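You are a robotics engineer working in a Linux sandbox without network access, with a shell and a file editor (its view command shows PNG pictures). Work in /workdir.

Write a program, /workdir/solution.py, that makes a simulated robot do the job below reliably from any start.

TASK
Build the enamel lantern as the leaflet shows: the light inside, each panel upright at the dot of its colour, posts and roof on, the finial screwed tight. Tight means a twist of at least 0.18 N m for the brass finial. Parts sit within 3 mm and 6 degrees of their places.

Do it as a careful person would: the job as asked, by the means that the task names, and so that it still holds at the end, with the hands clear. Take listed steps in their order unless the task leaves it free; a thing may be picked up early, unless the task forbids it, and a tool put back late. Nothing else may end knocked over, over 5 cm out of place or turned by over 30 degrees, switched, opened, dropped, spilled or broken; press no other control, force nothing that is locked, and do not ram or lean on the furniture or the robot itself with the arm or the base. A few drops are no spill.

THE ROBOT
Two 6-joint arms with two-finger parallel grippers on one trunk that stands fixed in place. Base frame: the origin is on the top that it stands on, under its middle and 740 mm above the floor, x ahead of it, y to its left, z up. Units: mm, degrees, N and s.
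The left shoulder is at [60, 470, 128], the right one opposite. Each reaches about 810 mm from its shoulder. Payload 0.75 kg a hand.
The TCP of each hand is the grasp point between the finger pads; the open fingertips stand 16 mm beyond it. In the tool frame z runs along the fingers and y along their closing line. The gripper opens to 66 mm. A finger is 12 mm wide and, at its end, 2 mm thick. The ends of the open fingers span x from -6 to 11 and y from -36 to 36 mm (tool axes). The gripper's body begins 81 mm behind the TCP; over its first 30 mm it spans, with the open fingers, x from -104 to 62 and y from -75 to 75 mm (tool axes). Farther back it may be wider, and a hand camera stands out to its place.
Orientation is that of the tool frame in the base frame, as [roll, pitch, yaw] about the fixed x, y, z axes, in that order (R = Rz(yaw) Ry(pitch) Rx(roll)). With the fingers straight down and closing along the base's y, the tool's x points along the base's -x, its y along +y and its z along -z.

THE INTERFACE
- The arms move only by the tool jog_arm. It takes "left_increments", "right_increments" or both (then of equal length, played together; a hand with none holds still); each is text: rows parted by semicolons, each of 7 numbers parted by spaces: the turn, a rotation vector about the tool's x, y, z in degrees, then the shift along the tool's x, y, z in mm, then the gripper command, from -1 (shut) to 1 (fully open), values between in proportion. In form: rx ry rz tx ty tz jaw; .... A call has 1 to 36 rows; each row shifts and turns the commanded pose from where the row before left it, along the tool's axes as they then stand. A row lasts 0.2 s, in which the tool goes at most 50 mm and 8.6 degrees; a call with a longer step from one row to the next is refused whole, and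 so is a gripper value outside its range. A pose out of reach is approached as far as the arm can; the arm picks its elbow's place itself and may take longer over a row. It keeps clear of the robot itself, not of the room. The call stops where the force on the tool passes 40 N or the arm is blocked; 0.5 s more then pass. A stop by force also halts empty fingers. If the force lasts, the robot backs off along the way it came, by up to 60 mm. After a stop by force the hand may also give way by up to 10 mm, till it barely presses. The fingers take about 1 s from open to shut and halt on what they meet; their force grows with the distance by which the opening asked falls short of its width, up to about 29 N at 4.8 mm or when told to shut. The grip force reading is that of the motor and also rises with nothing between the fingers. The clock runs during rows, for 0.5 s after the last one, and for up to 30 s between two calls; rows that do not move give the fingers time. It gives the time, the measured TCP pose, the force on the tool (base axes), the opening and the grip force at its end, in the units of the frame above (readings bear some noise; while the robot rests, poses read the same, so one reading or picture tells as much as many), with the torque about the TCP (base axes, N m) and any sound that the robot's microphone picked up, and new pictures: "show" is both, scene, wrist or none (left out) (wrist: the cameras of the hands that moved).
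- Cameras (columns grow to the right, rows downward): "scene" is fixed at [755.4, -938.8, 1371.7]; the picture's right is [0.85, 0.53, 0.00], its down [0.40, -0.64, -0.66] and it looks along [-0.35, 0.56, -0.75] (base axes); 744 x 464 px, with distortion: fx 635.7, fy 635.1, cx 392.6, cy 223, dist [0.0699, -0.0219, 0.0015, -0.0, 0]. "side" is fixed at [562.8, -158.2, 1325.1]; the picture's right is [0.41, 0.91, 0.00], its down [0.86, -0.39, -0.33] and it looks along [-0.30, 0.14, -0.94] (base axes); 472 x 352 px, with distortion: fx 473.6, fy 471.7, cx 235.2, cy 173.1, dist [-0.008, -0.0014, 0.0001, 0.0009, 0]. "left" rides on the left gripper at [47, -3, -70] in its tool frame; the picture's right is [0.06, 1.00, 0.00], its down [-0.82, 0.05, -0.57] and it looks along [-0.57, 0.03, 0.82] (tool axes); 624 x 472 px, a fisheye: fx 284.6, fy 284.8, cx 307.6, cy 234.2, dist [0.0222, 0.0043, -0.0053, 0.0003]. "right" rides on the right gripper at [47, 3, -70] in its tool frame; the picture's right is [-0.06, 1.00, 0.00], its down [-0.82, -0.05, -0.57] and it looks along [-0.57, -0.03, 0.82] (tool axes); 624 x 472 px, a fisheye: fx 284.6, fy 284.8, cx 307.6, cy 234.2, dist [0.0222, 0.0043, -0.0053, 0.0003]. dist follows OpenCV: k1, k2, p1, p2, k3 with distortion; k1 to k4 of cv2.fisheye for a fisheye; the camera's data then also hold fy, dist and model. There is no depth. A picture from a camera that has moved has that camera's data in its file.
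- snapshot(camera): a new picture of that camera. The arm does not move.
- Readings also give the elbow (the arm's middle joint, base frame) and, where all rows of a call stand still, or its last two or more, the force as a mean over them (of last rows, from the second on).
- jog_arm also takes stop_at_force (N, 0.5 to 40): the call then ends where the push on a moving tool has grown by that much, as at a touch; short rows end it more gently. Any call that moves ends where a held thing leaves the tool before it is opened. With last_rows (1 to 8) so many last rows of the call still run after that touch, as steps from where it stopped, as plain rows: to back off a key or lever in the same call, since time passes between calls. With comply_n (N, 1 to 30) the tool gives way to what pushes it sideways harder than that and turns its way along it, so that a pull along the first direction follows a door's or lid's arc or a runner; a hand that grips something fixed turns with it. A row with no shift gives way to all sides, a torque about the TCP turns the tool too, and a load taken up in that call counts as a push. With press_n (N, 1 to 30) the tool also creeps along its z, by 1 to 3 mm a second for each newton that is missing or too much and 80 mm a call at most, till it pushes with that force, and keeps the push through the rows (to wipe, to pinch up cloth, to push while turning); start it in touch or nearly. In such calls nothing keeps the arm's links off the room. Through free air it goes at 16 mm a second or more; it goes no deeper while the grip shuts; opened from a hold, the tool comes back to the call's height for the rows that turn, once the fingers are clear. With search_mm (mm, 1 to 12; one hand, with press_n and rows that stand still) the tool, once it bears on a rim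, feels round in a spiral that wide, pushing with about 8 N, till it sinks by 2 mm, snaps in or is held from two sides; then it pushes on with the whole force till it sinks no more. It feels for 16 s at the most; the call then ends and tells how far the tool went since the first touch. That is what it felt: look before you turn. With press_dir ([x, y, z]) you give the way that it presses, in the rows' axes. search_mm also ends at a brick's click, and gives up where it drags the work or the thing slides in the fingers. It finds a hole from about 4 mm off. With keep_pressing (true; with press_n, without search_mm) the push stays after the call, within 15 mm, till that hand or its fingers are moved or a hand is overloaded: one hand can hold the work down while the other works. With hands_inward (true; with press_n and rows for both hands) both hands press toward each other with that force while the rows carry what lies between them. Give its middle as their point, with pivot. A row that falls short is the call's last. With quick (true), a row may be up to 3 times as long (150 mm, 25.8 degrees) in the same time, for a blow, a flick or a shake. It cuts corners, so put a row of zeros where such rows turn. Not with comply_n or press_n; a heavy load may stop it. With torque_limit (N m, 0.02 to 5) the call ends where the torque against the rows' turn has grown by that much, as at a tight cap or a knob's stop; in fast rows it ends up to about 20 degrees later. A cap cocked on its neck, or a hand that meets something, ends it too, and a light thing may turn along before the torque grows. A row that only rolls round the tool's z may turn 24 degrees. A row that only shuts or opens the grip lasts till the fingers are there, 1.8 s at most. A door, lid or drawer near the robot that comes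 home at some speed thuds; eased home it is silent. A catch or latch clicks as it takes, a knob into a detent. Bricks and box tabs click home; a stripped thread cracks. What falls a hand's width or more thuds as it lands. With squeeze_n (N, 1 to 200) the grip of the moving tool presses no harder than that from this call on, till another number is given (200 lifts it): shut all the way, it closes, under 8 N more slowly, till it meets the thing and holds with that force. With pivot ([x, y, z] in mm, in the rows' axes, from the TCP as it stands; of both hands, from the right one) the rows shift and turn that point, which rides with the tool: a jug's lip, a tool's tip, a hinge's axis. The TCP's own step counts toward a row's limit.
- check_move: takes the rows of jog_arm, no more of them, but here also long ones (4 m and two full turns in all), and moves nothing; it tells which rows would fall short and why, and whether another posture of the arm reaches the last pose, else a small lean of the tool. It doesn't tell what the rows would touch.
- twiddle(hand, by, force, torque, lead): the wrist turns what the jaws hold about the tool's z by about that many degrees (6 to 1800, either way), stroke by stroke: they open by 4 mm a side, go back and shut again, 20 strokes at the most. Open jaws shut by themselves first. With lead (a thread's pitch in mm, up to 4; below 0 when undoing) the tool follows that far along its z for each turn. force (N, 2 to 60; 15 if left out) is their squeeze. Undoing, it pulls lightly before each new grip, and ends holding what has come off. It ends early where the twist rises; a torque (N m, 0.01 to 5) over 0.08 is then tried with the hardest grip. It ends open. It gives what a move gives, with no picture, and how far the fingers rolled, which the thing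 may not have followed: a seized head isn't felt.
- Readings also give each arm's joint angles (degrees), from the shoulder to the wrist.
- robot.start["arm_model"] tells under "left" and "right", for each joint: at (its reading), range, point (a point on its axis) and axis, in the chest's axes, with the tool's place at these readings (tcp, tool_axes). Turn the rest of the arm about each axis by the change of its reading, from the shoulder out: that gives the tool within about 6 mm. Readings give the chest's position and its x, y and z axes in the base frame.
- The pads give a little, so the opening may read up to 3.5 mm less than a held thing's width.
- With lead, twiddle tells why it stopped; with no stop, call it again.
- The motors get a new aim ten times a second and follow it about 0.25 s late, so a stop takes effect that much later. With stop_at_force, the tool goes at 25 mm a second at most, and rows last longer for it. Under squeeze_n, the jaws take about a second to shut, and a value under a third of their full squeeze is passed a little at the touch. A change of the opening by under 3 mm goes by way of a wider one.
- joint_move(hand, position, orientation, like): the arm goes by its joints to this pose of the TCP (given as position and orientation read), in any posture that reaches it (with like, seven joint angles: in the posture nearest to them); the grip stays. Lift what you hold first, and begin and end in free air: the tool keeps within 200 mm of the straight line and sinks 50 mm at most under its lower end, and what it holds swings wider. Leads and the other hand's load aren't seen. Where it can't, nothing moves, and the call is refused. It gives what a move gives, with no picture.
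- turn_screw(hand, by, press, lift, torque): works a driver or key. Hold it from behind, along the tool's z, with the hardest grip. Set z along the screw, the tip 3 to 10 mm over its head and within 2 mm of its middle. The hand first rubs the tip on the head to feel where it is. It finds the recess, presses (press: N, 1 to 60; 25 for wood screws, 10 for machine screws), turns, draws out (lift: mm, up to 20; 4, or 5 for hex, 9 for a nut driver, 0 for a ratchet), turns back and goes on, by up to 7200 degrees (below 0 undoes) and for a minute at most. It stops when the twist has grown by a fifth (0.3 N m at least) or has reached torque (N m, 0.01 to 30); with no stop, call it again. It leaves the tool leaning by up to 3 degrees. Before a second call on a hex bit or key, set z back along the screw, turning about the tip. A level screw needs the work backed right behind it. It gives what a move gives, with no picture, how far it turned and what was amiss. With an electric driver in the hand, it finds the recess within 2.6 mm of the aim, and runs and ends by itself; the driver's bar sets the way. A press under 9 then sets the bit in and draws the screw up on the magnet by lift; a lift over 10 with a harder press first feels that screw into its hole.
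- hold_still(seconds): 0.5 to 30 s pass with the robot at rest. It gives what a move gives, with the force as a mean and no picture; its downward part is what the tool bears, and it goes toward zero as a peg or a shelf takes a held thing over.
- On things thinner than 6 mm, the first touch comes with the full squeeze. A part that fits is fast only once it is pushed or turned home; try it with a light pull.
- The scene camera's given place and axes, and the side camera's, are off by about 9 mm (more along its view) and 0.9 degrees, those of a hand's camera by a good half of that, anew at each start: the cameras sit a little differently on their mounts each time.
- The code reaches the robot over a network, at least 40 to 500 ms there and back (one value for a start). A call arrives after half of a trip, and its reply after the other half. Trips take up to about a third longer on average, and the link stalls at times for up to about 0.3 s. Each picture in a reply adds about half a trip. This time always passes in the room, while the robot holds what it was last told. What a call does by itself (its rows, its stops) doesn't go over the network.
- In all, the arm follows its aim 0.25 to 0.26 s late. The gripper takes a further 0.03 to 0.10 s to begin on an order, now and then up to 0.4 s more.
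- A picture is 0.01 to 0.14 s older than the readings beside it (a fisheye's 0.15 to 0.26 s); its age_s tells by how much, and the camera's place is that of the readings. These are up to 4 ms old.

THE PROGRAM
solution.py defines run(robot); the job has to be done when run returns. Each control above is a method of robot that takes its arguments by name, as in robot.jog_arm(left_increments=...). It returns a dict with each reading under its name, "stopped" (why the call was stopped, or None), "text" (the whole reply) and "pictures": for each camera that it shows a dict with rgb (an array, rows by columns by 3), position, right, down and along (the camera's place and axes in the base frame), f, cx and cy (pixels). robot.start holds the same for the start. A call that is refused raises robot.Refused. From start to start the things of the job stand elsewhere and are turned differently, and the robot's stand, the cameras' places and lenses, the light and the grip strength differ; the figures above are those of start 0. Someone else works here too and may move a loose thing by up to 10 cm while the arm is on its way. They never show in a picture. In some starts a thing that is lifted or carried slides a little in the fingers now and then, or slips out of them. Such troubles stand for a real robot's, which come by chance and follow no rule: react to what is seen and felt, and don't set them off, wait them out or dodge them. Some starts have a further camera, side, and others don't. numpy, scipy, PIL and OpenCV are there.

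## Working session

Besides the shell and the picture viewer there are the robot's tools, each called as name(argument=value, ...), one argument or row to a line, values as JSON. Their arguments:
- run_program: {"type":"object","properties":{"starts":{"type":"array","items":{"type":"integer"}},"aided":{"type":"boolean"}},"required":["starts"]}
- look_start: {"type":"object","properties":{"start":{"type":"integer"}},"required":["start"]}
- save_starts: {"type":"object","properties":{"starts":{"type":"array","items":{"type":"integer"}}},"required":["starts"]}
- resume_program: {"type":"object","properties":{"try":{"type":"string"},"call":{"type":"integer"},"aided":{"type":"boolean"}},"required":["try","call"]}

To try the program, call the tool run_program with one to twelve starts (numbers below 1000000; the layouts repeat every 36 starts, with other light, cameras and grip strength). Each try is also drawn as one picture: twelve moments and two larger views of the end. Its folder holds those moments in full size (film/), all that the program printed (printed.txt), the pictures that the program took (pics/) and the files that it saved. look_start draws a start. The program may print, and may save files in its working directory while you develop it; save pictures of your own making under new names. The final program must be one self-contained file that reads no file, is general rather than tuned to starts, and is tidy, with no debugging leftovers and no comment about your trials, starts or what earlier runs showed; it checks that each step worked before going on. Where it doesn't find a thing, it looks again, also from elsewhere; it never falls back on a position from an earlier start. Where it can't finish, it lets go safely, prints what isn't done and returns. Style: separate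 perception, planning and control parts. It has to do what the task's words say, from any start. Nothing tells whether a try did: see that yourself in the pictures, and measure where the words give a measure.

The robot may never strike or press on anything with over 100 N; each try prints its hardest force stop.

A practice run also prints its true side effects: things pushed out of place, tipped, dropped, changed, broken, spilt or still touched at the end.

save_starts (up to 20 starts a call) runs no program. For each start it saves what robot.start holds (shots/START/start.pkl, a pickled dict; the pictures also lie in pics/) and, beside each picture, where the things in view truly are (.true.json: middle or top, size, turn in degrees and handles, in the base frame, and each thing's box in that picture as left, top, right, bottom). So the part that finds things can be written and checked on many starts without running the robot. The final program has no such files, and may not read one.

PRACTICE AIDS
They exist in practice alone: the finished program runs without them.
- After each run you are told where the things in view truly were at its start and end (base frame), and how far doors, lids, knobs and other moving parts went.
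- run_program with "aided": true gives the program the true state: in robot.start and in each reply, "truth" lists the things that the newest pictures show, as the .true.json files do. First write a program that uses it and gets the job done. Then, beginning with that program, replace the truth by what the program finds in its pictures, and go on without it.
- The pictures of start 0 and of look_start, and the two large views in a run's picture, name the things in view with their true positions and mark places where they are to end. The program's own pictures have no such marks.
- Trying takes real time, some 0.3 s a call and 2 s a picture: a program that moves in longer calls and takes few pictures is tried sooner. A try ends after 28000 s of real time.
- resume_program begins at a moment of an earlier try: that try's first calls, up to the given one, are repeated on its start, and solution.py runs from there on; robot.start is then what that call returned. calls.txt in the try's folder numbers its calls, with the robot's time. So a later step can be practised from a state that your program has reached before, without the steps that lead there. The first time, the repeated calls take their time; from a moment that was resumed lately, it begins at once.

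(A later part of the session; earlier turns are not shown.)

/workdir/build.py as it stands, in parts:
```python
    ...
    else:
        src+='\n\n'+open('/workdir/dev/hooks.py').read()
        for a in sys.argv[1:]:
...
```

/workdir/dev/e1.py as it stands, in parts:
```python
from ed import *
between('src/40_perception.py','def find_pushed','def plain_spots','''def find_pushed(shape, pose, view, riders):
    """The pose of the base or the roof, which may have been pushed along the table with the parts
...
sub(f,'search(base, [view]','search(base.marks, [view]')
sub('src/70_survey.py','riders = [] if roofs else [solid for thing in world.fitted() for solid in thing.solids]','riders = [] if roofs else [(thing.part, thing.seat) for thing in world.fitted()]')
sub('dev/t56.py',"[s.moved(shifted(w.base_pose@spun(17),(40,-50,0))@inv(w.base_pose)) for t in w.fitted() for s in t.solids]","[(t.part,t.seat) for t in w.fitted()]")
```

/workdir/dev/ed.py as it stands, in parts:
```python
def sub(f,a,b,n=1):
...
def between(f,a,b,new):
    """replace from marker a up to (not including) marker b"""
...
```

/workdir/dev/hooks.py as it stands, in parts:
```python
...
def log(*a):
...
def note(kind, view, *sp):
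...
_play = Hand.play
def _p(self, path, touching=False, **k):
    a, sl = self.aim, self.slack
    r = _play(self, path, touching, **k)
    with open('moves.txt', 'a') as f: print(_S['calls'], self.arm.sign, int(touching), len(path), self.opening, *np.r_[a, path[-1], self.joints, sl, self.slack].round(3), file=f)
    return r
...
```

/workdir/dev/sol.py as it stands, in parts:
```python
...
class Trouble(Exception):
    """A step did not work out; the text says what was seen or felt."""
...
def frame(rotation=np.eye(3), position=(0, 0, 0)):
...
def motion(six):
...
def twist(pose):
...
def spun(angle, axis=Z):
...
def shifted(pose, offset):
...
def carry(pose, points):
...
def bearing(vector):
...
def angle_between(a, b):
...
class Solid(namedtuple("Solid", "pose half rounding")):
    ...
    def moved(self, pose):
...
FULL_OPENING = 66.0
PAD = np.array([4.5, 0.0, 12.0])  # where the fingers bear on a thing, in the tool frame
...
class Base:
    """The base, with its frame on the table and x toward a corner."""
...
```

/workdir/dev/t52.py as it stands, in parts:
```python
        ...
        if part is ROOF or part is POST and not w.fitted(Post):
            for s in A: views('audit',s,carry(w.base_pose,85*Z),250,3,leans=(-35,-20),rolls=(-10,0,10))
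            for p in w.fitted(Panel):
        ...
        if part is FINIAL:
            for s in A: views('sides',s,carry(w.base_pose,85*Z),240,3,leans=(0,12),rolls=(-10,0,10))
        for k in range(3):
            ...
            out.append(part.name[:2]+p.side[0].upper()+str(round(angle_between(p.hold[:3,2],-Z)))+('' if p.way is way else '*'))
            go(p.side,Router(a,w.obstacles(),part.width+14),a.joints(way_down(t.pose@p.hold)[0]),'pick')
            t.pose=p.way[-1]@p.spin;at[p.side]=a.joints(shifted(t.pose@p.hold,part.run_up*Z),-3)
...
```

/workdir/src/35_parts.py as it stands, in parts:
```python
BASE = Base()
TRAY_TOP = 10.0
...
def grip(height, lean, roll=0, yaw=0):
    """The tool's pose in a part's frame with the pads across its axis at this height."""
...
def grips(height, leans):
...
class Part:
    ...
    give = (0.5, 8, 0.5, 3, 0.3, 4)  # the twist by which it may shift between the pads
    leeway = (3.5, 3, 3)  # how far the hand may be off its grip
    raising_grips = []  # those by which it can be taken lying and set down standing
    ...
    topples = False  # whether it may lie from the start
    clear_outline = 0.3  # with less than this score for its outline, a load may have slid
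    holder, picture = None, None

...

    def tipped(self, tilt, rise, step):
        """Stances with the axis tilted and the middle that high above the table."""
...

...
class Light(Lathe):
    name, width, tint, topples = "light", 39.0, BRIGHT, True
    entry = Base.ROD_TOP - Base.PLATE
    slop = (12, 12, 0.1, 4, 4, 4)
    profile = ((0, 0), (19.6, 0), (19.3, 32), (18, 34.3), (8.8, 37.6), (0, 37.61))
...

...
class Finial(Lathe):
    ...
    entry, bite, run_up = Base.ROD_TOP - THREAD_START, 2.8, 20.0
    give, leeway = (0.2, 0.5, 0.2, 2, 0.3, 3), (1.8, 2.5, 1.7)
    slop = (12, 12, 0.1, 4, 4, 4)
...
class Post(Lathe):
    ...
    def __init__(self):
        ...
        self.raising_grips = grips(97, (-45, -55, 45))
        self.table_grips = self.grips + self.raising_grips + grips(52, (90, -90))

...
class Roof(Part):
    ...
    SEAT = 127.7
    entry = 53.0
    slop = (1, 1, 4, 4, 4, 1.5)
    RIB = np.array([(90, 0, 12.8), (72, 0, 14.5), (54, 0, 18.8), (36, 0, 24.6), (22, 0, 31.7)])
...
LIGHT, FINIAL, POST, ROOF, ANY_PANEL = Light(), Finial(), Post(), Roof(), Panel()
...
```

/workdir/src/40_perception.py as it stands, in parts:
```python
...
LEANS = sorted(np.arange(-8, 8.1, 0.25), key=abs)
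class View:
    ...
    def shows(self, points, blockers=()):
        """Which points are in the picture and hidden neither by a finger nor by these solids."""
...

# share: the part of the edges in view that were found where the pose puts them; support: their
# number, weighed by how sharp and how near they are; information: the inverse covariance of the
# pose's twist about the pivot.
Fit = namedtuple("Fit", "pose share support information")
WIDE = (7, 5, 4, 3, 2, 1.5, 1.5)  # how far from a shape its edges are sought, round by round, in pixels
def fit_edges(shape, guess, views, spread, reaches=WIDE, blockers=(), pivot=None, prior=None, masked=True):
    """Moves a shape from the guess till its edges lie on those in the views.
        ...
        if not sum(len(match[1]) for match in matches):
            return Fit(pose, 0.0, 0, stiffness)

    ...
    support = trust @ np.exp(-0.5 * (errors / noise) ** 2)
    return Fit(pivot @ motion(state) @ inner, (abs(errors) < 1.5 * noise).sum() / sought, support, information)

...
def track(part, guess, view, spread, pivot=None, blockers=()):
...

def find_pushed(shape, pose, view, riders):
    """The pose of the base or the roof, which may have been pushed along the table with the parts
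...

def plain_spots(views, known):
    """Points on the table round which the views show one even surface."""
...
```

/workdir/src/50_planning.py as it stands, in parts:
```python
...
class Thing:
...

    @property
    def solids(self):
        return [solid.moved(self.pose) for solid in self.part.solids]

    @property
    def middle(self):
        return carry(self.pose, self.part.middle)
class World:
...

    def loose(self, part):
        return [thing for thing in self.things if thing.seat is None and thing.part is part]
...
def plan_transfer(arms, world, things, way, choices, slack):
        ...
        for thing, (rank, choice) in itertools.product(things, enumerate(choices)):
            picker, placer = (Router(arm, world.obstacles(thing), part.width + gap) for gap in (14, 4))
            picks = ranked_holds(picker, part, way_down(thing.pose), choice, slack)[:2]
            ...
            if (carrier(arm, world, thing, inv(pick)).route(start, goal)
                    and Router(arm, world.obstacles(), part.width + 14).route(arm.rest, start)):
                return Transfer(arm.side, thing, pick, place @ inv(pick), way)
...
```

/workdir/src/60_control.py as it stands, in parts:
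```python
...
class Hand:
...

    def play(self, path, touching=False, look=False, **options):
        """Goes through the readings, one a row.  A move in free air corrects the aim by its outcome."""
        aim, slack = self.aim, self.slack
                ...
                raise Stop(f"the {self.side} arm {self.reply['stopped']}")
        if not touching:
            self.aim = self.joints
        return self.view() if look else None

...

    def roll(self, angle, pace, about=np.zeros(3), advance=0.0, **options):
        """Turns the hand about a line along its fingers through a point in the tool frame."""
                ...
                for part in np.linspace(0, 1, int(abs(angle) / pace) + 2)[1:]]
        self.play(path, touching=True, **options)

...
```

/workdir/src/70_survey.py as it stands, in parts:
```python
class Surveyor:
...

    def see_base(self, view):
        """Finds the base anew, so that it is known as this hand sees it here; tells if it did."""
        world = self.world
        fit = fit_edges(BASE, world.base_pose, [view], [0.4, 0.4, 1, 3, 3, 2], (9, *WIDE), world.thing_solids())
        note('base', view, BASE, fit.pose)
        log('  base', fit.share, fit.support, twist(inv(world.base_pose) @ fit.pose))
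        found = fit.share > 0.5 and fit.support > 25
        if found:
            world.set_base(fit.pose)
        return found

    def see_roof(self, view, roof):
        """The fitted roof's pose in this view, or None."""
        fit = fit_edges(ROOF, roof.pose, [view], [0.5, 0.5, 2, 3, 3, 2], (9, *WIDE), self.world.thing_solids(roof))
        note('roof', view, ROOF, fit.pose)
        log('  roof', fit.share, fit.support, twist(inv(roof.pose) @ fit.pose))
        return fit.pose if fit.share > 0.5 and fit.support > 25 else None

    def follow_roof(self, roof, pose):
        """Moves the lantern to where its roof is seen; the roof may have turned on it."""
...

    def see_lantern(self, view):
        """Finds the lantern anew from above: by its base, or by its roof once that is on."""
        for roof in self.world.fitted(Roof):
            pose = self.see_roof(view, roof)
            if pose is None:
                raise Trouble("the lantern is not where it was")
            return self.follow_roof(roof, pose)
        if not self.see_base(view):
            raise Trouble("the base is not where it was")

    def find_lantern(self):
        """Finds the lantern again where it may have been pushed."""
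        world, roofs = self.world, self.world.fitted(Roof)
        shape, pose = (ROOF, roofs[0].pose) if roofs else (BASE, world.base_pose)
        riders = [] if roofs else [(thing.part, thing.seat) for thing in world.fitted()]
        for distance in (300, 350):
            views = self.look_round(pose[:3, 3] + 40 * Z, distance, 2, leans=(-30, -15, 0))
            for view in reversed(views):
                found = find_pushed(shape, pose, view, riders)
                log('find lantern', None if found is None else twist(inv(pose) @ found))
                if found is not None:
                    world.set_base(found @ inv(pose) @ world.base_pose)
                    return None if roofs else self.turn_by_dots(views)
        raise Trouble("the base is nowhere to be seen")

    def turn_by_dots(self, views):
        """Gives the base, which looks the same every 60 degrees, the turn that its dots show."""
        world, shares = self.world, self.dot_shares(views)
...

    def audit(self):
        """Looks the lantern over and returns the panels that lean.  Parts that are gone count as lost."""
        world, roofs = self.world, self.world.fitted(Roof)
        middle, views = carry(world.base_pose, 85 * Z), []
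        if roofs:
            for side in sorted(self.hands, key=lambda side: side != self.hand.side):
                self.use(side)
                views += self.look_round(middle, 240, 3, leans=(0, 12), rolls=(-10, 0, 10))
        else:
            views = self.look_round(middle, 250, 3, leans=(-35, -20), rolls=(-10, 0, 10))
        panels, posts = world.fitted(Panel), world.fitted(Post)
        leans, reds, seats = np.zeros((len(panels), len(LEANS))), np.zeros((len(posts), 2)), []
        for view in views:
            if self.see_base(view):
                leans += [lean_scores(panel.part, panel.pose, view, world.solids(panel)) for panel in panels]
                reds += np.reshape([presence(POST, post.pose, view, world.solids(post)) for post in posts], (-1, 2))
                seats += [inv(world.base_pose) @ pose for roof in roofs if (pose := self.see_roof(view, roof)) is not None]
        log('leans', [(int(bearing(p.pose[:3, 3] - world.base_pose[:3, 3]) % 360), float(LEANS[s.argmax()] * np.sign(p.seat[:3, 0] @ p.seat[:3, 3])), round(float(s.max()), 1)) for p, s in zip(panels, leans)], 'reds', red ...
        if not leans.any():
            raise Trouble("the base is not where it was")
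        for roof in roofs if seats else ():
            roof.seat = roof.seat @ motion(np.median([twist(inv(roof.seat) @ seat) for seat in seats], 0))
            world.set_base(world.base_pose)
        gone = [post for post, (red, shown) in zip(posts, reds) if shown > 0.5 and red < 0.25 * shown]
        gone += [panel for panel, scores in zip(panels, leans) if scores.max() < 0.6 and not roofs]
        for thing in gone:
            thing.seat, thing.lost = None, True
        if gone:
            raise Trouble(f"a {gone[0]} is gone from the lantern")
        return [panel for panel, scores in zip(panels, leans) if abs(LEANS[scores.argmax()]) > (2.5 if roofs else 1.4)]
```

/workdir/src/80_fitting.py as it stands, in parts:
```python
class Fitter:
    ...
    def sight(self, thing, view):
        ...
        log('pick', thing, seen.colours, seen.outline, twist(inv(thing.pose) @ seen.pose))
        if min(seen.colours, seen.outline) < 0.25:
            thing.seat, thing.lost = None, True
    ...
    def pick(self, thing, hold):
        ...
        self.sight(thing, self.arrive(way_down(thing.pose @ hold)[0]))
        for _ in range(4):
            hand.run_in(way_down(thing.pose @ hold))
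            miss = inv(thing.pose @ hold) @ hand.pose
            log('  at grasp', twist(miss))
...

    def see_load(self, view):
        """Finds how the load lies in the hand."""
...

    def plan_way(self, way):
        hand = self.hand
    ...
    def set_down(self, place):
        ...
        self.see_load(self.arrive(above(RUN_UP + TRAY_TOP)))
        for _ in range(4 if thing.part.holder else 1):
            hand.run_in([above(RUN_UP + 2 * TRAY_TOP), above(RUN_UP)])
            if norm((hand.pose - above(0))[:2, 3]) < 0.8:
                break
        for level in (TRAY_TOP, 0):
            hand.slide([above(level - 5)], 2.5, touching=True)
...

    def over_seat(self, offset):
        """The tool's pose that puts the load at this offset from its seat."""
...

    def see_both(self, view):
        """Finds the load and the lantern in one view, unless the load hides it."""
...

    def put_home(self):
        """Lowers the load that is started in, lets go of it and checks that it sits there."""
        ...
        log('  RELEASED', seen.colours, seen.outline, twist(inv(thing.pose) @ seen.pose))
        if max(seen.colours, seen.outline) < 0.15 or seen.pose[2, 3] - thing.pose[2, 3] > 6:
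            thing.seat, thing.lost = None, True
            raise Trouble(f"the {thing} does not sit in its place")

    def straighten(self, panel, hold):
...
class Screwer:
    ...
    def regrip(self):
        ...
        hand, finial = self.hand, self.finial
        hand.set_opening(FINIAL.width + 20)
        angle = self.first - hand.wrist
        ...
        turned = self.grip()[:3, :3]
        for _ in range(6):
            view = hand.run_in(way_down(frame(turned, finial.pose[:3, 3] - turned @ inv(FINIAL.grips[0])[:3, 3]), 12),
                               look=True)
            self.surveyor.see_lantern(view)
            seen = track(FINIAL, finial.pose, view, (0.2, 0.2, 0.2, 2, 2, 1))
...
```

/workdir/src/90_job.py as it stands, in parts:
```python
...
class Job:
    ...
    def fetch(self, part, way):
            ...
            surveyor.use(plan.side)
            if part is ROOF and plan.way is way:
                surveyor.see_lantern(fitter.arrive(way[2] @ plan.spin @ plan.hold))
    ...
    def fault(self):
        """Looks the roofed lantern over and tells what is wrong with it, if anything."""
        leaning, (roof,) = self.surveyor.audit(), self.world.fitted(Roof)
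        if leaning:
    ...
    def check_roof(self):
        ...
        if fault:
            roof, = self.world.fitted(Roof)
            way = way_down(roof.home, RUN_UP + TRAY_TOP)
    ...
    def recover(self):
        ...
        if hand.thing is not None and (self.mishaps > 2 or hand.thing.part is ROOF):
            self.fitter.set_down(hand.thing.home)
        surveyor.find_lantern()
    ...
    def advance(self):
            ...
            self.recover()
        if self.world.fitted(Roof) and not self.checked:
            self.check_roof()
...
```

View /workdir/pics/m.png

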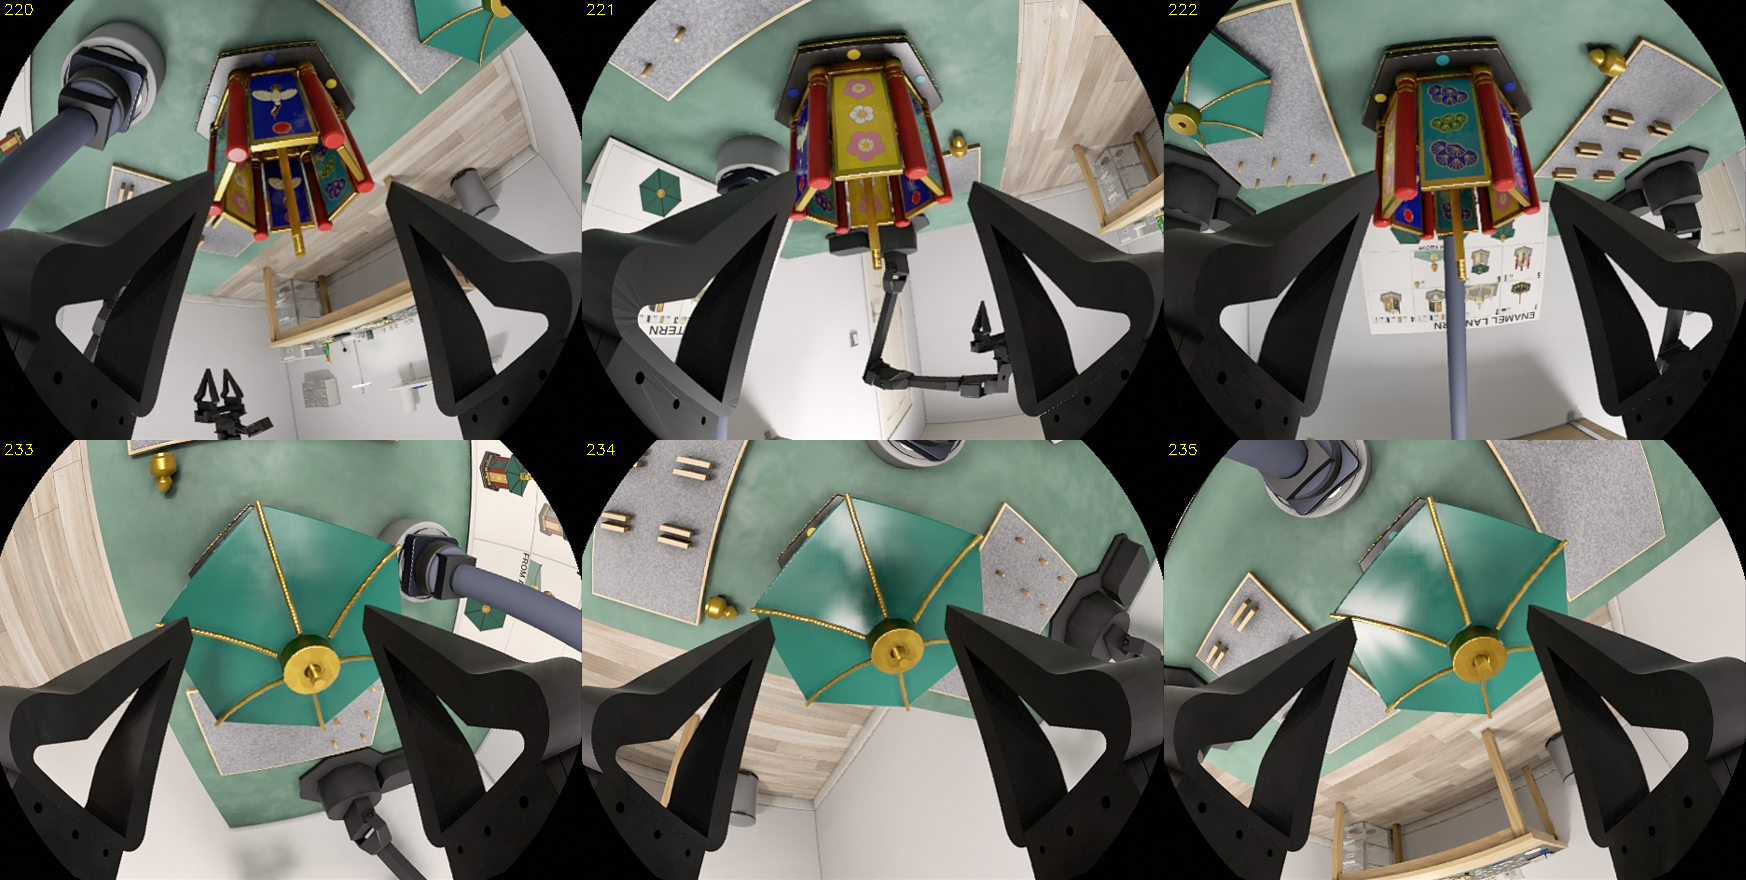

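```bash
cd /workdir/dev; grep -h wider ../runs/029_*/log.txt | cut -c1-140 | head -40; grep -h 'at grasp' ../runs/029_*/log.txt | python3 -c "
import sys,re,numpy as np
R=np.array([[float(x) for x in re.findall(r'-?\d+\.\d*',l.split('grasp')[1])] for l in sys.stdin]);np.set_printoptions(precision=2,suppress=True)
print(len(R),R.std(0),abs(R).max(0))"
```

```text
[188 t793 v126]   wider 0.44 0.24 0.41 0.4 [ 1.05  4.28  0.07 -9.    2.2  -0.47]
[187 t724 v120]   wider 0.52 0.22 0.51 0.22 [-0.04 -0.21 -0.02  0.46 -0.08  0.05]
[189 t728 v121]   wider 0.45 0.18 0.45 0.18 [0.03 0.02 0.   0.16 0.01 0.12]
[342 t1390 v228]   wider 0.8 0.01 0.83 0.05 [-0.56  0.22 -0.21  0.19  0.06 -0.57]
[343 t1397 v229]   wider 0.7 0.03 0.71 0.06 [-0.02  0.23  0.13  0.11 -0.34 -0.63]
[344 t1403 v230]   wider 0.71 0.02 0.7 0.04 [-0.08 -0.13  0.44  0.13  0.03 -0.22]
[345 t1409 v231]   wider 0.72 0.03 0.73 0.03 [ 0.39 -0.04 -0.16  0.    0.3  -0.58]
[346 t1416 v232]   wider 0.72 0.05 0.91 0.23 [ 5.    0.3  -1.86 -0.2   3.94 -1.84]
[347 t1423 v233]   wider 0.96 0.28 1.0 0.32 [-1.18 -0.35 -0.43  0.23 -1.14 -0.5 ]
87 [0.2  0.2  0.23 0.95 0.76 0.69] [0.68 0.6  0.64 4.36 2.1  1.83]
```

```bash
cd /workdir/dev; cat > e2.py <<'EOF'
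from ed import *
import re
# --- control: heed
f='src/60_control.py'
sub(f,'''    def play(self, path, touching=False, look=False, **options):
        """Goes through the readings, one a row.  A move in free air corrects the aim by its outcome."""''',
'''    def play(self, path, heed=1.0, look=False, **options):
        """Goes through the readings, one a row.  Later moves make up for the share `heed` of the miss
        at the end: all of it after a long move, half after a repeated one, none after a touch."""''')
sub(f,'''        if not touching:
            self.aim = self.joints
''','''        self.aim = self.aim + heed * (self.joints - self.aim)
''')
for f in ('src/60_control.py','src/80_fitting.py'): sub(f,'touching=True','heed=0',0)
sub('dev/hooks.py','def _p(self, path, touching=False, **k):','def _p(self, path, heed=1.0, **k):')
sub('dev/hooks.py','_play(self, path, touching, **k)','_play(self, path, heed, **k)')
sub('dev/hooks.py','int(touching)','heed')
# --- parts
f='src/35_parts.py'
sub(f,'''    leeway = (3.5, 3, 3)''','''    gape = 14.0  # by how much the fingers open wider than it
    leeway = (3.5, 3, 3)''')
sub(f,'''    entry = Base.ROD_TOP - Base.PLATE
''','''    entry, gape = Base.ROD_TOP - Base.PLATE, 24.0
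''')
sub(f,'''    give, leeway = (0.2, 0.5, 0.2, 2, 0.3, 3), (1.8, 2.5, 1.7)''','''    gape, give, leeway = 20.0, (0.2, 0.5, 0.2, 2, 0.3, 3), (1.8, 2.5, 1.7)''')
sub(f,'''    entry = 53.0
''','''    entry, gape, give = 53.0, 24.0, (1.5, 6, 5, 3, 0.5, 4)
''')
sub(f,'''self.raising_grips + grips(52, (90, -90))''','''self.raising_grips + [
            grip(height, lean) for height in (52, 75, 30) for lean in (90, -90)]''')
sub(f,'''    def tipped(self''','''    @property
    def opening(self):
        return self.width + self.gape

    def tipped(self''')
for f in ('src/50_planning.py','src/80_fitting.py'): sub(f,'part.width + 14','part.opening',0)
sub('src/80_fitting.py','min(part.opening, FULL_OPENING)','part.opening')
sub('src/50_planning.py','part.width + gap) for gap in (14, 4))','part.width + gap) for gap in (part.gape, 4))')
for f in ('src/80_fitting.py','src/90_job.py'): sub(f,'FINIAL.width + 20','FINIAL.opening',0)
# --- perception
f='src/40_perception.py'
sub(f,'''# share: the part of the edges in view that were found where the pose puts them; support: their
# number, weighed by how sharp and how near they are; information: the inverse covariance of the
# pose's twist about the pivot.
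Fit = namedtuple("Fit", "pose share support information")''','''# sought: the number of edge samples in view; share: the part of them that were found where the pose
# puts them; support: their number, weighed by how sharp and how near they are; information: the
# inverse covariance of the pose's twist about the pivot.
Fit = namedtuple("Fit", "pose sought share support information")''')
sub(f,'Fit(pose, 0.0, 0, stiffness)','Fit(pose, sought, 0.0, 0, stiffness)')
sub(f,'''    return Fit(pivot @ motion(state) @ inner, (abs(errors) < 1.5 * noise).sum() / sought, support, information)''',
'''    share = (abs(errors) < 1.5 * noise).sum() / sought
    return Fit(pivot @ motion(state) @ inner, sought, share, support, information)''')
between(f,'def find_pushed','def plain_spots','''def find_pushed(shape, pose, view, riders, known):
    """The pose of the base or the roof, which may have been pushed along the table with the parts
    that ride on it, each given with its pose on the shape; None if the view does not show it."""
    def fit_at(guess):
        blockers = known + [solid.moved(guess @ seat) for part, seat in riders for solid in part.solids]
        return fit_edges(shape, guess, [view], [0.4, 0.4, 3, 4, 4, 2], (5, 4, 3, 3, 2, 1.5, 1.5), blockers)

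    place = pose[:3, 3] * [1, 1, 0]
    stances = [shifted(pose @ spun(yaw), -place) for yaw in range(-28, 30, 4)]
    marks = shape.marks + [(name, weight / 4, carry(seat, points)) for part, seat in riders if part is POST
                           for name, weight, points in part.marks]
    guesses = [pose, *search(marks, [view], stances, place[:2] - 120, place[:2] + 120, 2.0, known, count=8)]
    fit = max(map(fit_at, guesses), key=lambda fit: fit.share * fit.support)
    return fit.pose if fit.share > 0.56 and fit.support > 40 else None


''')
# --- survey
f='src/70_survey.py'
between(f,'    def see_base','    def follow_roof','''    def see_base(self, view):
        """Finds the base anew, so that it is known as this hand sees it here."""
        world, blockers = self.world, self.world.thing_solids()
        tilt = 0.4 if view.shows(carry(world.base_pose, [BASE.ROD_TOP * Z]), blockers)[0] else 0.05
        fit = fit_edges(BASE, world.base_pose, [view], [tilt, tilt, 1, 3, 3, 2], (9, *WIDE), blockers)
        note('base', view, BASE, fit.pose)
        log('  base', fit.share, fit.support, fit.sought, twist(inv(world.base_pose) @ fit.pose))
        if fit.confirms:
            world.set_base(fit.pose)
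        return fit

    def see_roof(self, view, roof):
        fit = fit_edges(ROOF, roof.pose, [view], [0.5, 0.5, 2, 3, 3, 2], (9, *WIDE), self.world.thing_solids(roof))
        note('roof', view, ROOF, fit.pose)
        log('  roof', fit.share, fit.support, fit.sought, twist(inv(roof.pose) @ fit.pose))
        return fit

''')
between(f,'    def follow_roof','    def find_lantern','''    def see_lantern(self, view):
        """Finds the lantern anew from above: by its base, or by its roof once that is on.  Where too
        little of it shows, it is taken to be where it was."""
        world, roof = self.world, self.world.roof
        fit = self.see_roof(view, roof) if roof else self.see_base(view)
        if fit.refutes:
            raise Trouble("the lantern is not where it was")
        if roof and fit.confirms:
            world.set_base(shifted(world.base_pose, fit.pose[:3, 3] - roof.pose[:3, 3]))
            world.set_seat(roof, fit.pose)

''')
between(f,'    def find_lantern','    def turn_by_dots','''    def find_lantern(self):
        """Finds the lantern again where it may have been pushed."""
        world, hand, roof = self.world, self.hand, self.world.roof
        shape, pose = (ROOF, roof.pose) if roof else (BASE, world.base_pose)
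        riders = [] if roof else [(thing.part, thing.seat) for thing in world.fitted()]
        for distance in (300, 350):
            views = self.look_round(pose[:3, 3] + 40 * Z, distance, 2, leans=(-30, -15, 0))
            for view in reversed(views):
                load = [solid.moved(view.tool @ hand.held) for solid in hand.thing.part.solids] if hand.thing else []
                found = find_pushed(shape, pose, view, riders, load)
                log('find lantern', None if found is None else twist(inv(pose) @ found))
                if found is not None:
                    world.set_base(found @ inv(pose) @ world.base_pose)
                    return None if roof else self.turn_by_dots(views)
        raise Trouble("the base is nowhere to be seen")

''')
between(f,'    def audit',None,'''    def audit(self):
        """Looks the lantern over and returns the panels that lean.  Parts that are gone count as lost.
        Under the roof only the near side shows, so then both cameras go round."""
        world, roof = self.world, self.world.roof
        panels, posts = world.fitted(Panel), world.fitted(Post)
        leans, reds, seats = np.zeros((len(panels), len(LEANS))), np.zeros((len(posts), 2)), []
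        for side in sorted(self.hands, key=lambda side: side != self.hand.side)[:2 if roof else 1]:
            self.use(side)
            for view in self.look_round(carry(world.base_pose, 85 * Z), 250, 3, leans=(-35, -20), rolls=(-10, 0, 10)):
                if not self.see_base(view).confirms:
                    continue
                leans += [lean_scores(panel.part, panel.pose, view, world.solids(panel)) for panel in panels]
                for red, post in zip(reds, posts):
                    red += presence(POST, post.pose, view, world.solids(post))
                if roof and (fit := self.see_roof(view, roof)).confirms:
                    seats.append(twist(inv(roof.pose) @ fit.pose))
        log('leans', [(int(bearing(p.pose[:3, 3] - world.base_pose[:3, 3]) % 360), float(LEANS[s.argmax()] * np.sign(p.seat[:3, 0] @ p.seat[:3, 3])), round(float(s.max()), 1)) for p, s in zip(panels, leans)], 'reds', reds.T, 'roof', [twist(roof.seat @ motion(s)) for s in seats])
        if not leans.any() or roof and not seats:
            raise Trouble("the lantern is not where it was")
        if roof:
            world.set_seat(roof, roof.pose @ motion(np.median(seats, 0)))
        gone = [post for post, (red, shown) in zip(posts, reds) if shown > 0.5 and red < 0.25 * shown]
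        gone += [panel for panel, scores in zip(panels, leans) if scores.max() < 0.6 and not roof]
        for thing in gone:
            thing.seat, thing.lost = None, True
        if gone:
            raise Trouble(f"a {gone[0]} is gone from the lantern")
        return [panel for panel, scores in zip(panels, leans) if abs(LEANS[scores.argmax()]) > (2.5 if roof else 1.4)]
''')
f='src/40_perception.py'
between(f,'# sought: the number','WIDE = ','''class Fit(namedtuple("Fit", "pose sought share support information")):
    """sought: the number of edge samples in view; share: the part of them that were found where the
    pose puts them; support: their number, weighed by how sharp and how near they are; information:
    the inverse covariance of the pose's twist about the pivot."""

    @property
    def confirms(self):
        return self.share > 0.45 and self.support > 15

    @property
    def refutes(self):
        return self.share < 0.35 and self.sought > 60


''')
f='src/50_planning.py'
sub(f,'''    def loose(self, part):''','''    @property
    def roof(self):
        """The roof once it is on, else None."""
        return next(iter(self.fitted(Roof)), None)

    def loose(self, part):''')
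# --- fitting
f='src/80_fitting.py'
sub(f,'if min(seen.colours, seen.outline) < 0.25:','if min(seen.colours, seen.outline) < 0.15 or seen.colours + seen.outline < 0.6:')
sub(f,'''        for _ in range(4):
            hand.run_in(way_down(thing.pose @ hold))
''','''        for heed in (1, 0.5, 0.5, 0.5):
            hand.run_in(way_down(thing.pose @ hold), heed=heed)
''')
between(f,'    def see_load','    def plan_way','''    def see_load(self, view, hemmed_in=False):
        """Finds how the load lies in the hand; it may have slid.  Hemmed in by other parts it is
        easily mistaken, so there only a plain sight counts for that."""
        hand, thing, part = self.hand, self.hand.thing, self.hand.thing.part
        if not hand.loaded:
            raise Trouble(f"the {thing} is not in the fingers")
        pads, blockers = view.tool @ frame(position=PAD), self.world.solids(thing)
        seen, slid = (track(part, view.tool @ hand.held, view, give, pads, blockers)
                      for give in (part.give, np.maximum(part.give, (0, 5, 0, 5, 0, 7))))
        if slid.outline > max(seen.outline + 0.15, 0.5 * hemmed_in):
            log('  wider', seen.colours, seen.outline, slid.colours, slid.outline, twist(inv(seen.pose) @ slid.pose))
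            seen = slid
        note('held', view, part, seen.pose)
        log('  held', hand.opening, seen.colours, seen.outline, (inv(view.tool) @ seen.pose)[:3, 3], twist(inv(view.tool @ hand.held) @ seen.pose)[[0, 1, 5]])
        if max(seen.colours, seen.outline) < 0.15:
            raise Trouble(f"the {thing} does not lie in the hand as it should")
        hand.held, thing.pose = inv(view.tool) @ seen.pose, seen.pose

''')
sub('src/35_parts.py','''    clear_outline = 0.3  # with less than this score for its outline, a load may have slid
''','')
sub(f,'''        for _ in range(4 if thing.part.holder else 1):
            hand.run_in([above(RUN_UP + 2 * TRAY_TOP), above(RUN_UP)])
            if norm((hand.pose - above(0))[:2, 3]) < 0.8:
                break
''','''        hand.run_in([above(RUN_UP + TRAY_TOP), above(2 * TRAY_TOP)])
''')
sub(f,'''    def over_seat(''','''    def put_back(self):
        """Sets the load down at a free spot, else where it came from."""
        hand, thing = self.hand, self.hand.thing
        ways = itertools.islice(free_spots(self.world, thing, [np.eye(4)]), 0 if thing.part is ROOF else 30)
        self.set_down(next((way[-1] for way in ways
                            if plan_delivery(hand.arm, self.world, thing, hand.held, hand.joints, way, self.spin)
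                            is not None), thing.home))

    def over_seat(''')
between(f,'    def see_both','    def put_home','''    def see_both(self, view, hemmed_in=True):
        """Finds the load and the lantern in one view, unless the load hides it."""
        self.see_load(view, hemmed_in)
        if self.hand.thing.part is not ROOF:
            self.surveyor.see_lantern(view)
        log('   seen', self.offset())

    def take_aim(self, aim):
        """Runs in toward the seat till the load hovers over this point of it, or as near as a few
        runs bring it.  A part that has to pass between others tries that out beside them first."""
        part = self.hand.thing.part
        for count, aside in enumerate([part.aside / 2] * bool(part.aside) + [0] * 5):
            offsets = [pose[:3, 3] for pose in way_in(part, frame(position=aim + aside * X))[:3]]
            self.see_both(self.hand.run_in([self.over_seat(offset) for offset in offsets],
                                           heed=0.5 if count else 1, look=True))
            if not aside and norm((self.offset() - offsets[-1]) * [1, 1, 0.3]) < 1 + 0.15 * count:
                return

    def lead_in(self, seat):
        """Carries the load to its seat in the base and starts it in."""
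        hand, part = self.hand, self.hand.thing.part
        self.seat, way = seat, way_in(part, self.world.base_pose @ seat)
        self.plan_way(way)
        log(' insert', hand.thing, hand.side, hand.reach(self.over_seat((0, 0, 0))), angle_between(hand.held[:3, 2], -Z))
        view = hand.travel(hand.router(self.world), hand.reach(way[0] @ self.spin @ inv(hand.held)), look=True)
        self.see_both(view, hemmed_in=False)
        for aim in self.PROBES:
            self.take_aim(aim)
            hand.sink(self.offset()[2] - part.entry + 8, 2.5)
            log('   tried', self.offset(), hand.reply[hand.side + '_force'])
            if self.offset()[2] < part.entry - part.bite:
                return
            hand.sink(-18, 4)
        raise Trouble(f"the {hand.thing} does not go in")

''')
sub('src/60_control.py','''    def roll(self''','''    def sink(self, depth, pitch):
        """Lowers the command by that much, whether the hand can follow or not."""
        self.slide([shifted(self.arm.pose(self.aim), -depth * Z)], pitch, heed=0)

    def roll(self''')
sub(f,'''        if max(seen.colours, seen.outline) < 0.15 or seen.pose[2, 3] - thing.pose[2, 3] > 6:
            thing.seat, thing.lost = None, True
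            raise Trouble(f"the {thing} does not sit in its place")
''','''        if max(seen.colours, seen.outline) > 0.15 and seen.pose[2, 3] - thing.pose[2, 3] < 6:
            return
        if isinstance(part, (Panel, Post)):  # these are hard to make out from straight above
            self.surveyor.audit()
        else:
            thing.seat, thing.lost = None, True
            raise Trouble(f"the {thing} does not sit in its place")
''')
sub(f,'''        for _ in range(6):
            view = hand.run_in(way_down(frame(turned, finial.pose[:3, 3] - turned @ inv(FINIAL.grips[0])[:3, 3]), 12),
                               look=True)
''','''        for heed in (1, 0.6, 0.5, 0.5, 0.5, 0.5, 0.5):
            place = frame(turned, finial.pose[:3, 3] - turned @ inv(FINIAL.grips[0])[:3, 3])
            view = hand.run_in(way_down(place, 12), heed=heed, look=True)
''')
# --- job
f='src/90_job.py'
sub(f,'if part is ROOF and plan.way is way:','if part in (LIGHT, ROOF) and plan.way is way:  # once in the hand, these hide the rod')
sub(f,'leaning, (roof,) = self.surveyor.audit(), self.world.fitted(Roof)','leaning, roof = self.surveyor.audit(), self.world.roof')
sub(f,'roof, = self.world.fitted(Roof)','roof = self.world.roof')
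sub(f,'if self.world.fitted(Roof) and not self.checked','if self.world.roof and not self.checked')
sub(f,'self.fitter.set_down(hand.thing.home)','self.fitter.put_back()',2)
sub('dev/t52.py',"240,3,leans=(0,12)","250,3,leans=(-35,-20)")
sub('dev/t52.py',"part.width+14","part.opening")
EOF
python3 e2.py && cd .. && python3 build.py && cd dev && python3 undefined.py; (timeout 550 python3 t52.py 0 1 2 3 5 7 16 19 26 > o1.txt &  timeout 550 python3 t52.py 28 29 32 35 4 10 21 22 > o2.txt; wait); cat o1.txt o2.txt | sed -E 's/(ye|bl|te)R[0-9]+ //g' | cut -c1-200
```

```text
2394 lines
unused local opening in __init__
unused local eye in edges
unused local inner in outlines
unused local sector in __init__
unused local apothems in hexagon
unused local height in hexagon
unused local heights in rings
unused local count in rings
unused local height in grips
unused local tilt in tipped
unused local rise in tipped
unused local stances in rests
unused local face in edges
unused local h in lambda
unused local s in lambda
unused local h in lambda
unused local h in lambda
unused local s in lambda
unused local v in lambda
unused local shape in fit_edges
unused local blockers in fit_edges
unused local masked in fit_edges
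unused local moved in fit_edges
unused local known in search
unused local total in layer
unused local points in marks_score
unused local known in polish
unused local rows in deal_colours
unused local pose in shown_marks
unused local view in shown_marks
unused local blockers in shown_marks
unused local hinge in lean_scores
unused local noise in calibrate_arms
unused local moved in misses
unused local swing in straight
unused local arm in rows_needed
unused local kind in fitted
unused local part in loose
unused local without in thing_solids
unused local goal in way_in
unused local router in ranked_holds
unused local way in ranked_holds
unused local grip in ranked_holds
unused local stances in free_spots
unused local router in plan_straddle
unused local at in paced
unused local speed in travel
unused local way in run_in
unused local advance in roll
unused local start in roll
unused local router in visit
unused local router in look_over
unused local fit in sight_base
unused local arm in genexpr
unused local views in dot_shares
unused local blockers in dot_shares
unused local red in audit
unused local robot in __init__
attrs not defined: {'rounding': 142, '_replace': 1115, 'Refused': 1663, 'jog_arm': 1662}
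never used: []
long lines: [690, 1542, 1862, 2381]
0 20 liR50 poL25 poL25 poL25 poL25 poL35 poL35 roL15 fiR0 (-160, 160)
1 20 liR50 poL25 poL25 poL25 poL25 poL35 poL35 roL0 fiR42* fiL0 (-160, 160)
2 20 liR50 poL25 poL25 poL25 poL25 poL35 poL35 roL15 fiR0* fiL0 (-160, 160)
3 31 liR50 poL25 poL25 poL25 poL25 poL35 poL35 roL15 fiR125* fiR42* fiR0 (-160, 160)
5 29 liR50 poL25 poL25 poL15 poL25 poL35 poL35 roL15 fiR58* fiR0 (-160, 160)
7 20 liR50 poL25 poL25 poL25 poL25 poL35 poL35 roL0 fiR42* fiR0 (-160, 160)
16 26 liR90* liR50 poL25 poL25 poL25 poL25 poL35 poL35 roL15 fiR0 (-160, 160)
19 22 liR50 poL25 poL25 poL0 poL25 poL35 poL35 roL0 fiR42* fiR0 (-160, 160)
26 21 liR45 poL25 poL25 poL15 poL25 poL35 poL35 roL15 fiR25* fiR0 (-160, 160)
28 29 liR90* liR50 poL25 poL25 poL25 poL25 poL35 poL35 roL15 fiR0 (-160, 160)
29 19 liR50 poL25 poL25 poL25 poL25 poL35 poL35 roL15 fiR52* fiR0 (-160, 160)
32 38 liR50 poL25 poL25 poL25 poL25 poL35 poL35 roL15 fiR125* fiR42* fiR0 (-160, 160)
35 36 liR45 poR35 poL25 poL25 poL25 poL35 poL35 roL15 fiR90* fiR42* fiR0 (-160, 160)
4 17 liR50 poL35 poL25 poL25 poL25 poL35 poL35 roL15 fiR0 (-160, 160)
10 20 liR50 poL25 poL25 poL25 poL25 poL35 poL35 roL0 fiR0 (-160, 160)
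21 22 liR50 poL25 poL25 poL0 poL25 poL35 poL35 roL15 fiR0 (-80, 160)
22 20 liR50 poL25 poL25 poL25 poL25 poL25 poL35 roL15 fiR0* fiL0 (-160, 160)
```

```bash
cd /workdir; python3 build.py dev "RESUME='029_start43:385'"; ls runs/029_start43/m
```

```text
2394 lines
110.pkl
124.pkl
136.pkl
165.pkl
177.pkl
191.pkl
203.pkl
217.pkl
241.pkl
255.pkl
26.pkl
266.pkl
279.pkl
312.pkl
323.pkl
37.pkl
385.pkl
392.pkl
401.pkl
410.pkl
419.pkl
58.pkl
73.pkl
85.pkl
96.pkl
```

resume_program(
  try="029_start43",
  call=385,
  aided=true,
)

```text
start 43: the program ran to its end; ended at 1842 s after 105 calls; force stops 0; side effects: none; picture: runs/030_start43/film.png
truly, at the start (base frame, mm): lantern base middle [177.0, 24.0, 94.0], turned 100.0 degrees; blue crane panel middle [200.0, -280.0, 67.0], turned 90.0 degrees; teal pine panel middle [125.0, -190.0, 67.0], turned 90.0 degrees; yellow blossom panel middle [50.0, -280.0, 67.0], turned 90.0 degrees; blue crane panel middle [50.0, -190.0, 67.0], turned 90.0 degrees; teal pine panel middle [200.0, -190.0, 67.0], turned 90.0 degrees; yellow blossom panel middle [125.0, -280.0, 67.0], turned 90.0 degrees; red lantern post middle [95.0, 195.0, 63.0], turned 90.0 degrees; red lantern post middle [95.0, 255.0, 63.0], turned 90.0 degrees; red lantern post middle [95.0, 315.0, 63.0], turned 90.0 degrees; red lantern post middle [40.0, 195.0, 63.0], turned 90.0 degrees; red lantern post middle [40.0, 255.0, 63.0], turned 90.0 degrees; red lantern post middle [40.0, 315.0, 63.0], turned 90.0 degrees; cream ring light middle [321.0, -280.0, 25.0], turned 58.0 degrees; green lantern roof middle [243.0, 284.0, 34.0], turned 149.0 degrees; brass finial middle [273.0, -116.0, 13.0], turned -4.0 degrees
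truly, at the end (base frame, mm): lantern base middle [177.0, 25.0, 94.0], turned 100.0 degrees; blue crane panel middle [140.0, 69.0, 75.0], turned -140.0 degrees; teal pine panel middle [121.0, 15.0, 75.0], turned 100.0 degrees; yellow blossom panel middle [158.0, -30.0, 75.0], turned -20.0 degrees; blue crane panel middle [213.0, -19.0, 75.0], turned 40.0 degrees; teal pine panel middle [233.0, 33.0, 75.0], turned 100.0 degrees; yellow blossom panel middle [197.0, 78.0, 75.0], turned 160.0 degrees; red lantern post middle [239.0, 2.0, 82.0], turned -19.0 degrees; red lantern post middle [228.0, 67.0, 83.0], turned -5.0 degrees; red lantern post middle [115.0, 47.0, 83.0], turned 176.0 degrees; red lantern post middle [188.0, -41.0, 83.0], turned -93.0 degrees; red lantern post middle [126.0, -18.0, 83.0], turned -153.0 degrees; red lantern post middle [166.0, 90.0, 83.0], turned -48.0 degrees; cream ring light middle [177.0, 25.0, 37.0], turned -146.0 degrees; green lantern roof middle [177.0, 25.0, 151.0], turned 161.0 degrees; brass finial middle [177.0, 25.0, 194.0], turned 4.0 degrees
```

```bash
cd /workdir; cat runs/030_start43/printed.txt; grep -vE ' (base|roof|held|at grasp) ' runs/030_start43/log.txt | cut -c1-330 | sed -E 's/array//g; s/  +/ /g'; grep -E ' (base|roof) ' runs/030_start43/log.txt | head -12 | cut -c1-100
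```

```text
[385 t0 v1] MARK
[386 t1481 v1] LEANS {130: 1, 180: 0, 240: 0, 300: 0, 0: 0, 60: -1}
[392 t1501 v7] leans [(249, 0.5, 2.6), (70, 0.25, 1.7), (309, -0.5, 1.5), (130, 1.25, 0.8), (9, -0.25, 1.3), (190, -0.0, 1.0)] reds [[0.46 0.76 0.8 1.08 1.17 1.01]
[392 t1501 v7] MARK
[395 t1518 v10] inspect finial True [ 272.8 -112.34 11.85] [0.06 1. 0. ]
[397 t1552 v11] pick finial 0.6 0.84 [ 0.52 -0.11 -0.08 -1.3 0.1 0.54]
[400 t1561 v12] staging right [ 320.25 -103.11 13.25] 90.0
[404 t1576 v13] set down 10.0 [ 319.98 -103.62 19.32]
[405 t1577 v13] set down 0 [ 320.28 -103.04 13.11]
[409 t1588 v14] pick finial 0.67 0.87 [ 0.54 0.35 -0.03 -1.11 2.66 0.94]
[412 t1597 v15] staging right [ 330. -120. 0.] 42.0
[416 t1611 v16] set down 10.0 [ 330.52 -119.54 4.95]
[417 t1612 v16] set down 0 [ 330.08 -119.94 0.77]
[421 t1623 v17] pick finial 0.7 0.89 [ 0.99 -0.4 -0.01 0.67 1.19 0.53]
[424 t1632 v18] insert finial right [ 76.66 33.16 45.84 0.08 101.32 5.29] 0.41
[425 t1637 v19] seen [-0.43 -0.19 19.05]
[426 t1642 v20] seen [-0.75 1.14 8.79]
[427 t1647 v21] seen [-0.54 0.58 9.06]
[428 t1649 v21] tried [-0.56 0.67 1.05] [3.7, 13.4, 6.1]
[429 t1651 v22] seen [-0.62 0.54 1.54]
[429 t1651 v22] home [-0.62 0.54 1.54] [-2.4, -9.2, -3.9]
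[431 t1655 v23] RELEASED 0.57 0.71 [ 0.29 -0.42 -0.09 0.91 0.1 1.91]
[431 t1655 v23] MARK
[434 t1663 v24] regrip 0.79 [ 2.83 -1.18 19.99] [ 0.84 0.84 183.53]
[437 t1673 v24] stroke 0.1 182.42
[440 t1683 v25] regrip 0.75 [ 3.12 0.44 20.73] [ 0.89 0.91 182.43]
[443 t1694 v25] stroke 0.09 181.32
[446 t1703 v26] regrip 0.74 [ 2.79 -0.31 19.17] [ 0.79 0.99 181.39]
[449 t1714 v26] stroke 0.1 180.28
[452 t1723 v27] regrip 0.76 [ 1.53 0.65 21.04] [ 0.83 1.02 180.31]
[455 t1733 v27] stroke 0.09 179.2
[458 t1742 v28] regrip 0.74 [ 2.51 0.04 20.86] [ 0.87 1.02 179.17]
[461 t1753 v28] stroke 0.07 178.05
[464 t1762 v29] regrip 0.79 [ 2.66 0.26 20.56] [ 0.86 1.01 177.97]
[467 t1772 v29] stroke 0.08 176.86
[470 t1781 v30] regrip 0.74 [ 2.9 0.08 21.06] [ 0.76 1.14 176.93]
[472 t1790 v30] STOPPED stopped in row 34 (right hand): the torque grew by the amount asked; the commanded pose is now the measured one
[475 t1799 v31] regrip 0.7 [ 2.39 1.67 19.38] [ 0.66 1.08 176.17]
[476 t1804 v32] regrip 0.73 [ 3.13 0.2 19.62] [ 0.71 1.12 176.07]
[478 t1806 v32] twist 0.19 0.06 25.4 None
[479 t1807 v32] twist 0.27 0.06 25.4 None
[480 t1808 v32] twist 0.34 0.06 25.9 None
[482 t1812 v32] MARK
[489 t1838 v38] leans [(250, -0.25, 2.7), (70, -1.5, 1.6), (310, -0.75, 1.5), (130, 0.5, 1.7), (10, 0.25, 1.5), (190, -1.25, 1.8)] reds [[0.73 0.93 0.9 0.85 0.98 0.64]
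[489 t1838 v38] twist 0.31
[490 t1842 v38] END real 1175 cpu 33
[388 t1488 v4]   base 0.62 49.24 115 [-0.24  0.46 -0.04 -1.48 -2.71 -4.21]
[388 t1488 v4]   roof 0.89 172.39 240 [ 0.22 -0.59  1.53 -0.4   1.09  5.96]
[388 t1488 v4]   base 0.6 73.14 171 [ 0.48 -0.23  0.02 -0.21  5.56  2.71]
[388 t1488 v4]   roof 0.82 108.26 172 [-0.13 -0.23  1.27 -0.76 -0.45  0.77]
[388 t1488 v4]   base 0.73 91.11 168 [-0.08 -0.02  0.28 -0.12 -1.27  0.49]
[388 t1488 v4]   roof 0.79 87.3 152 [ 0.07  0.59  1.43 -2.67  1.51  0.63]
[392 t1501 v7]   base 0.69 90.43 173 [-0.01 -0.52 -0.24  1.38 -0.65 -0.26]
[392 t1501 v7]   roof 0.79 94.47 147 [ 0.33 -0.19  1.54  0.26  2.43  0.8 ]
[392 t1501 v7]   base 0.88 100.21 144 [ 0.07 -0.14 -0.04 -0.32 -0.21  1.39]
[392 t1501 v7]   roof 0.91 171.86 228 [-0.14  0.23  1.56  0.9   0.39  0.2 ]
[392 t1501 v7]   base 0.75 89.16 150 [-0.27  0.02 -0.19  0.16 -0.28 -1.25]
[392 t1501 v7]   roof 0.8 94.24 142 [-0.11 -0.02  1.59  2.06  0.31  0.78]
```

View /workdir/runs/030_start43/film.png

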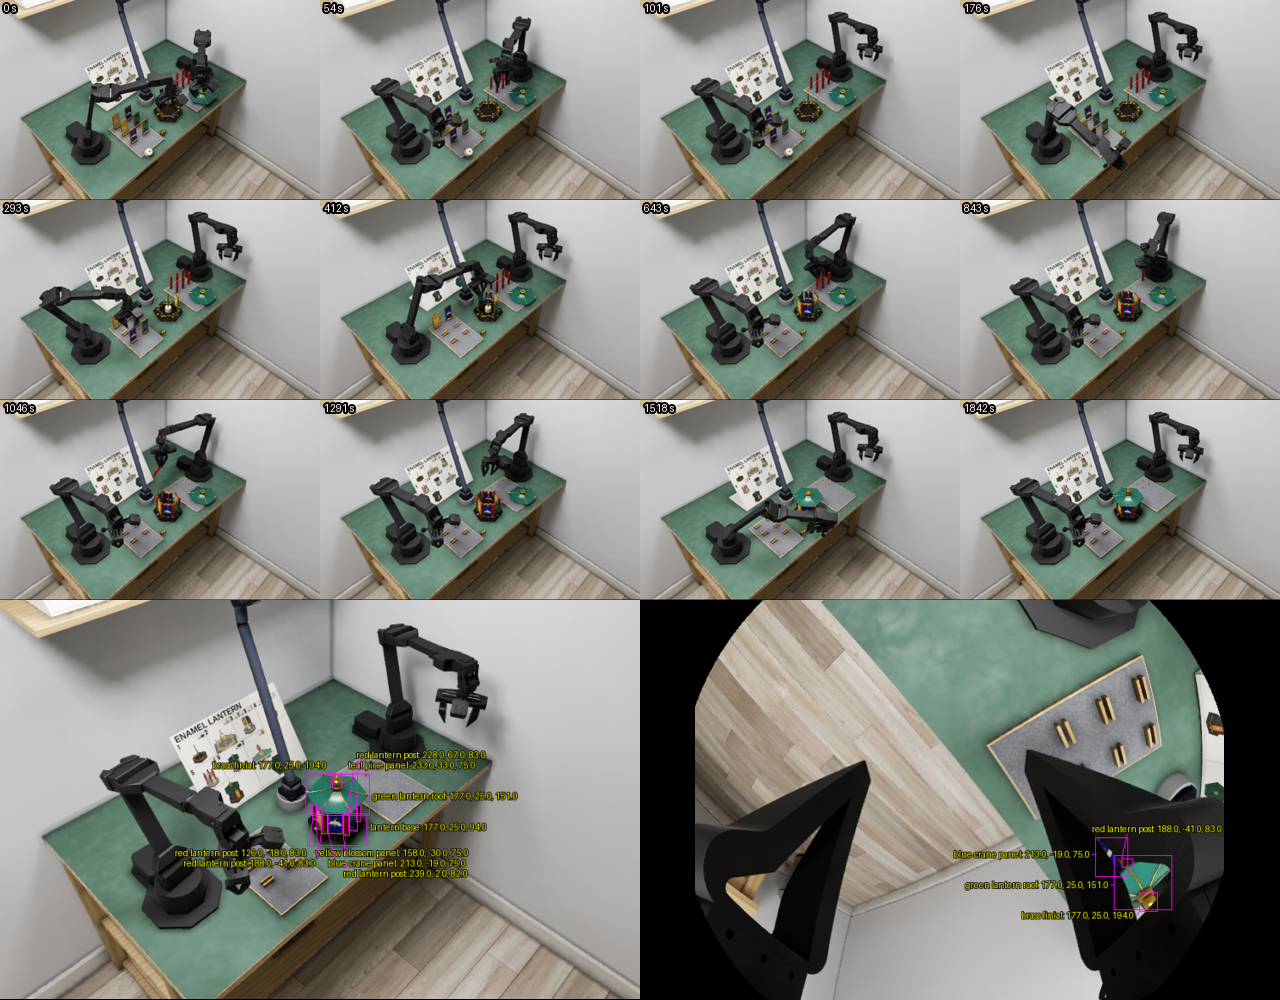

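```bash
cd /workdir; python3 build.py dev
```

```text
2394 lines
```

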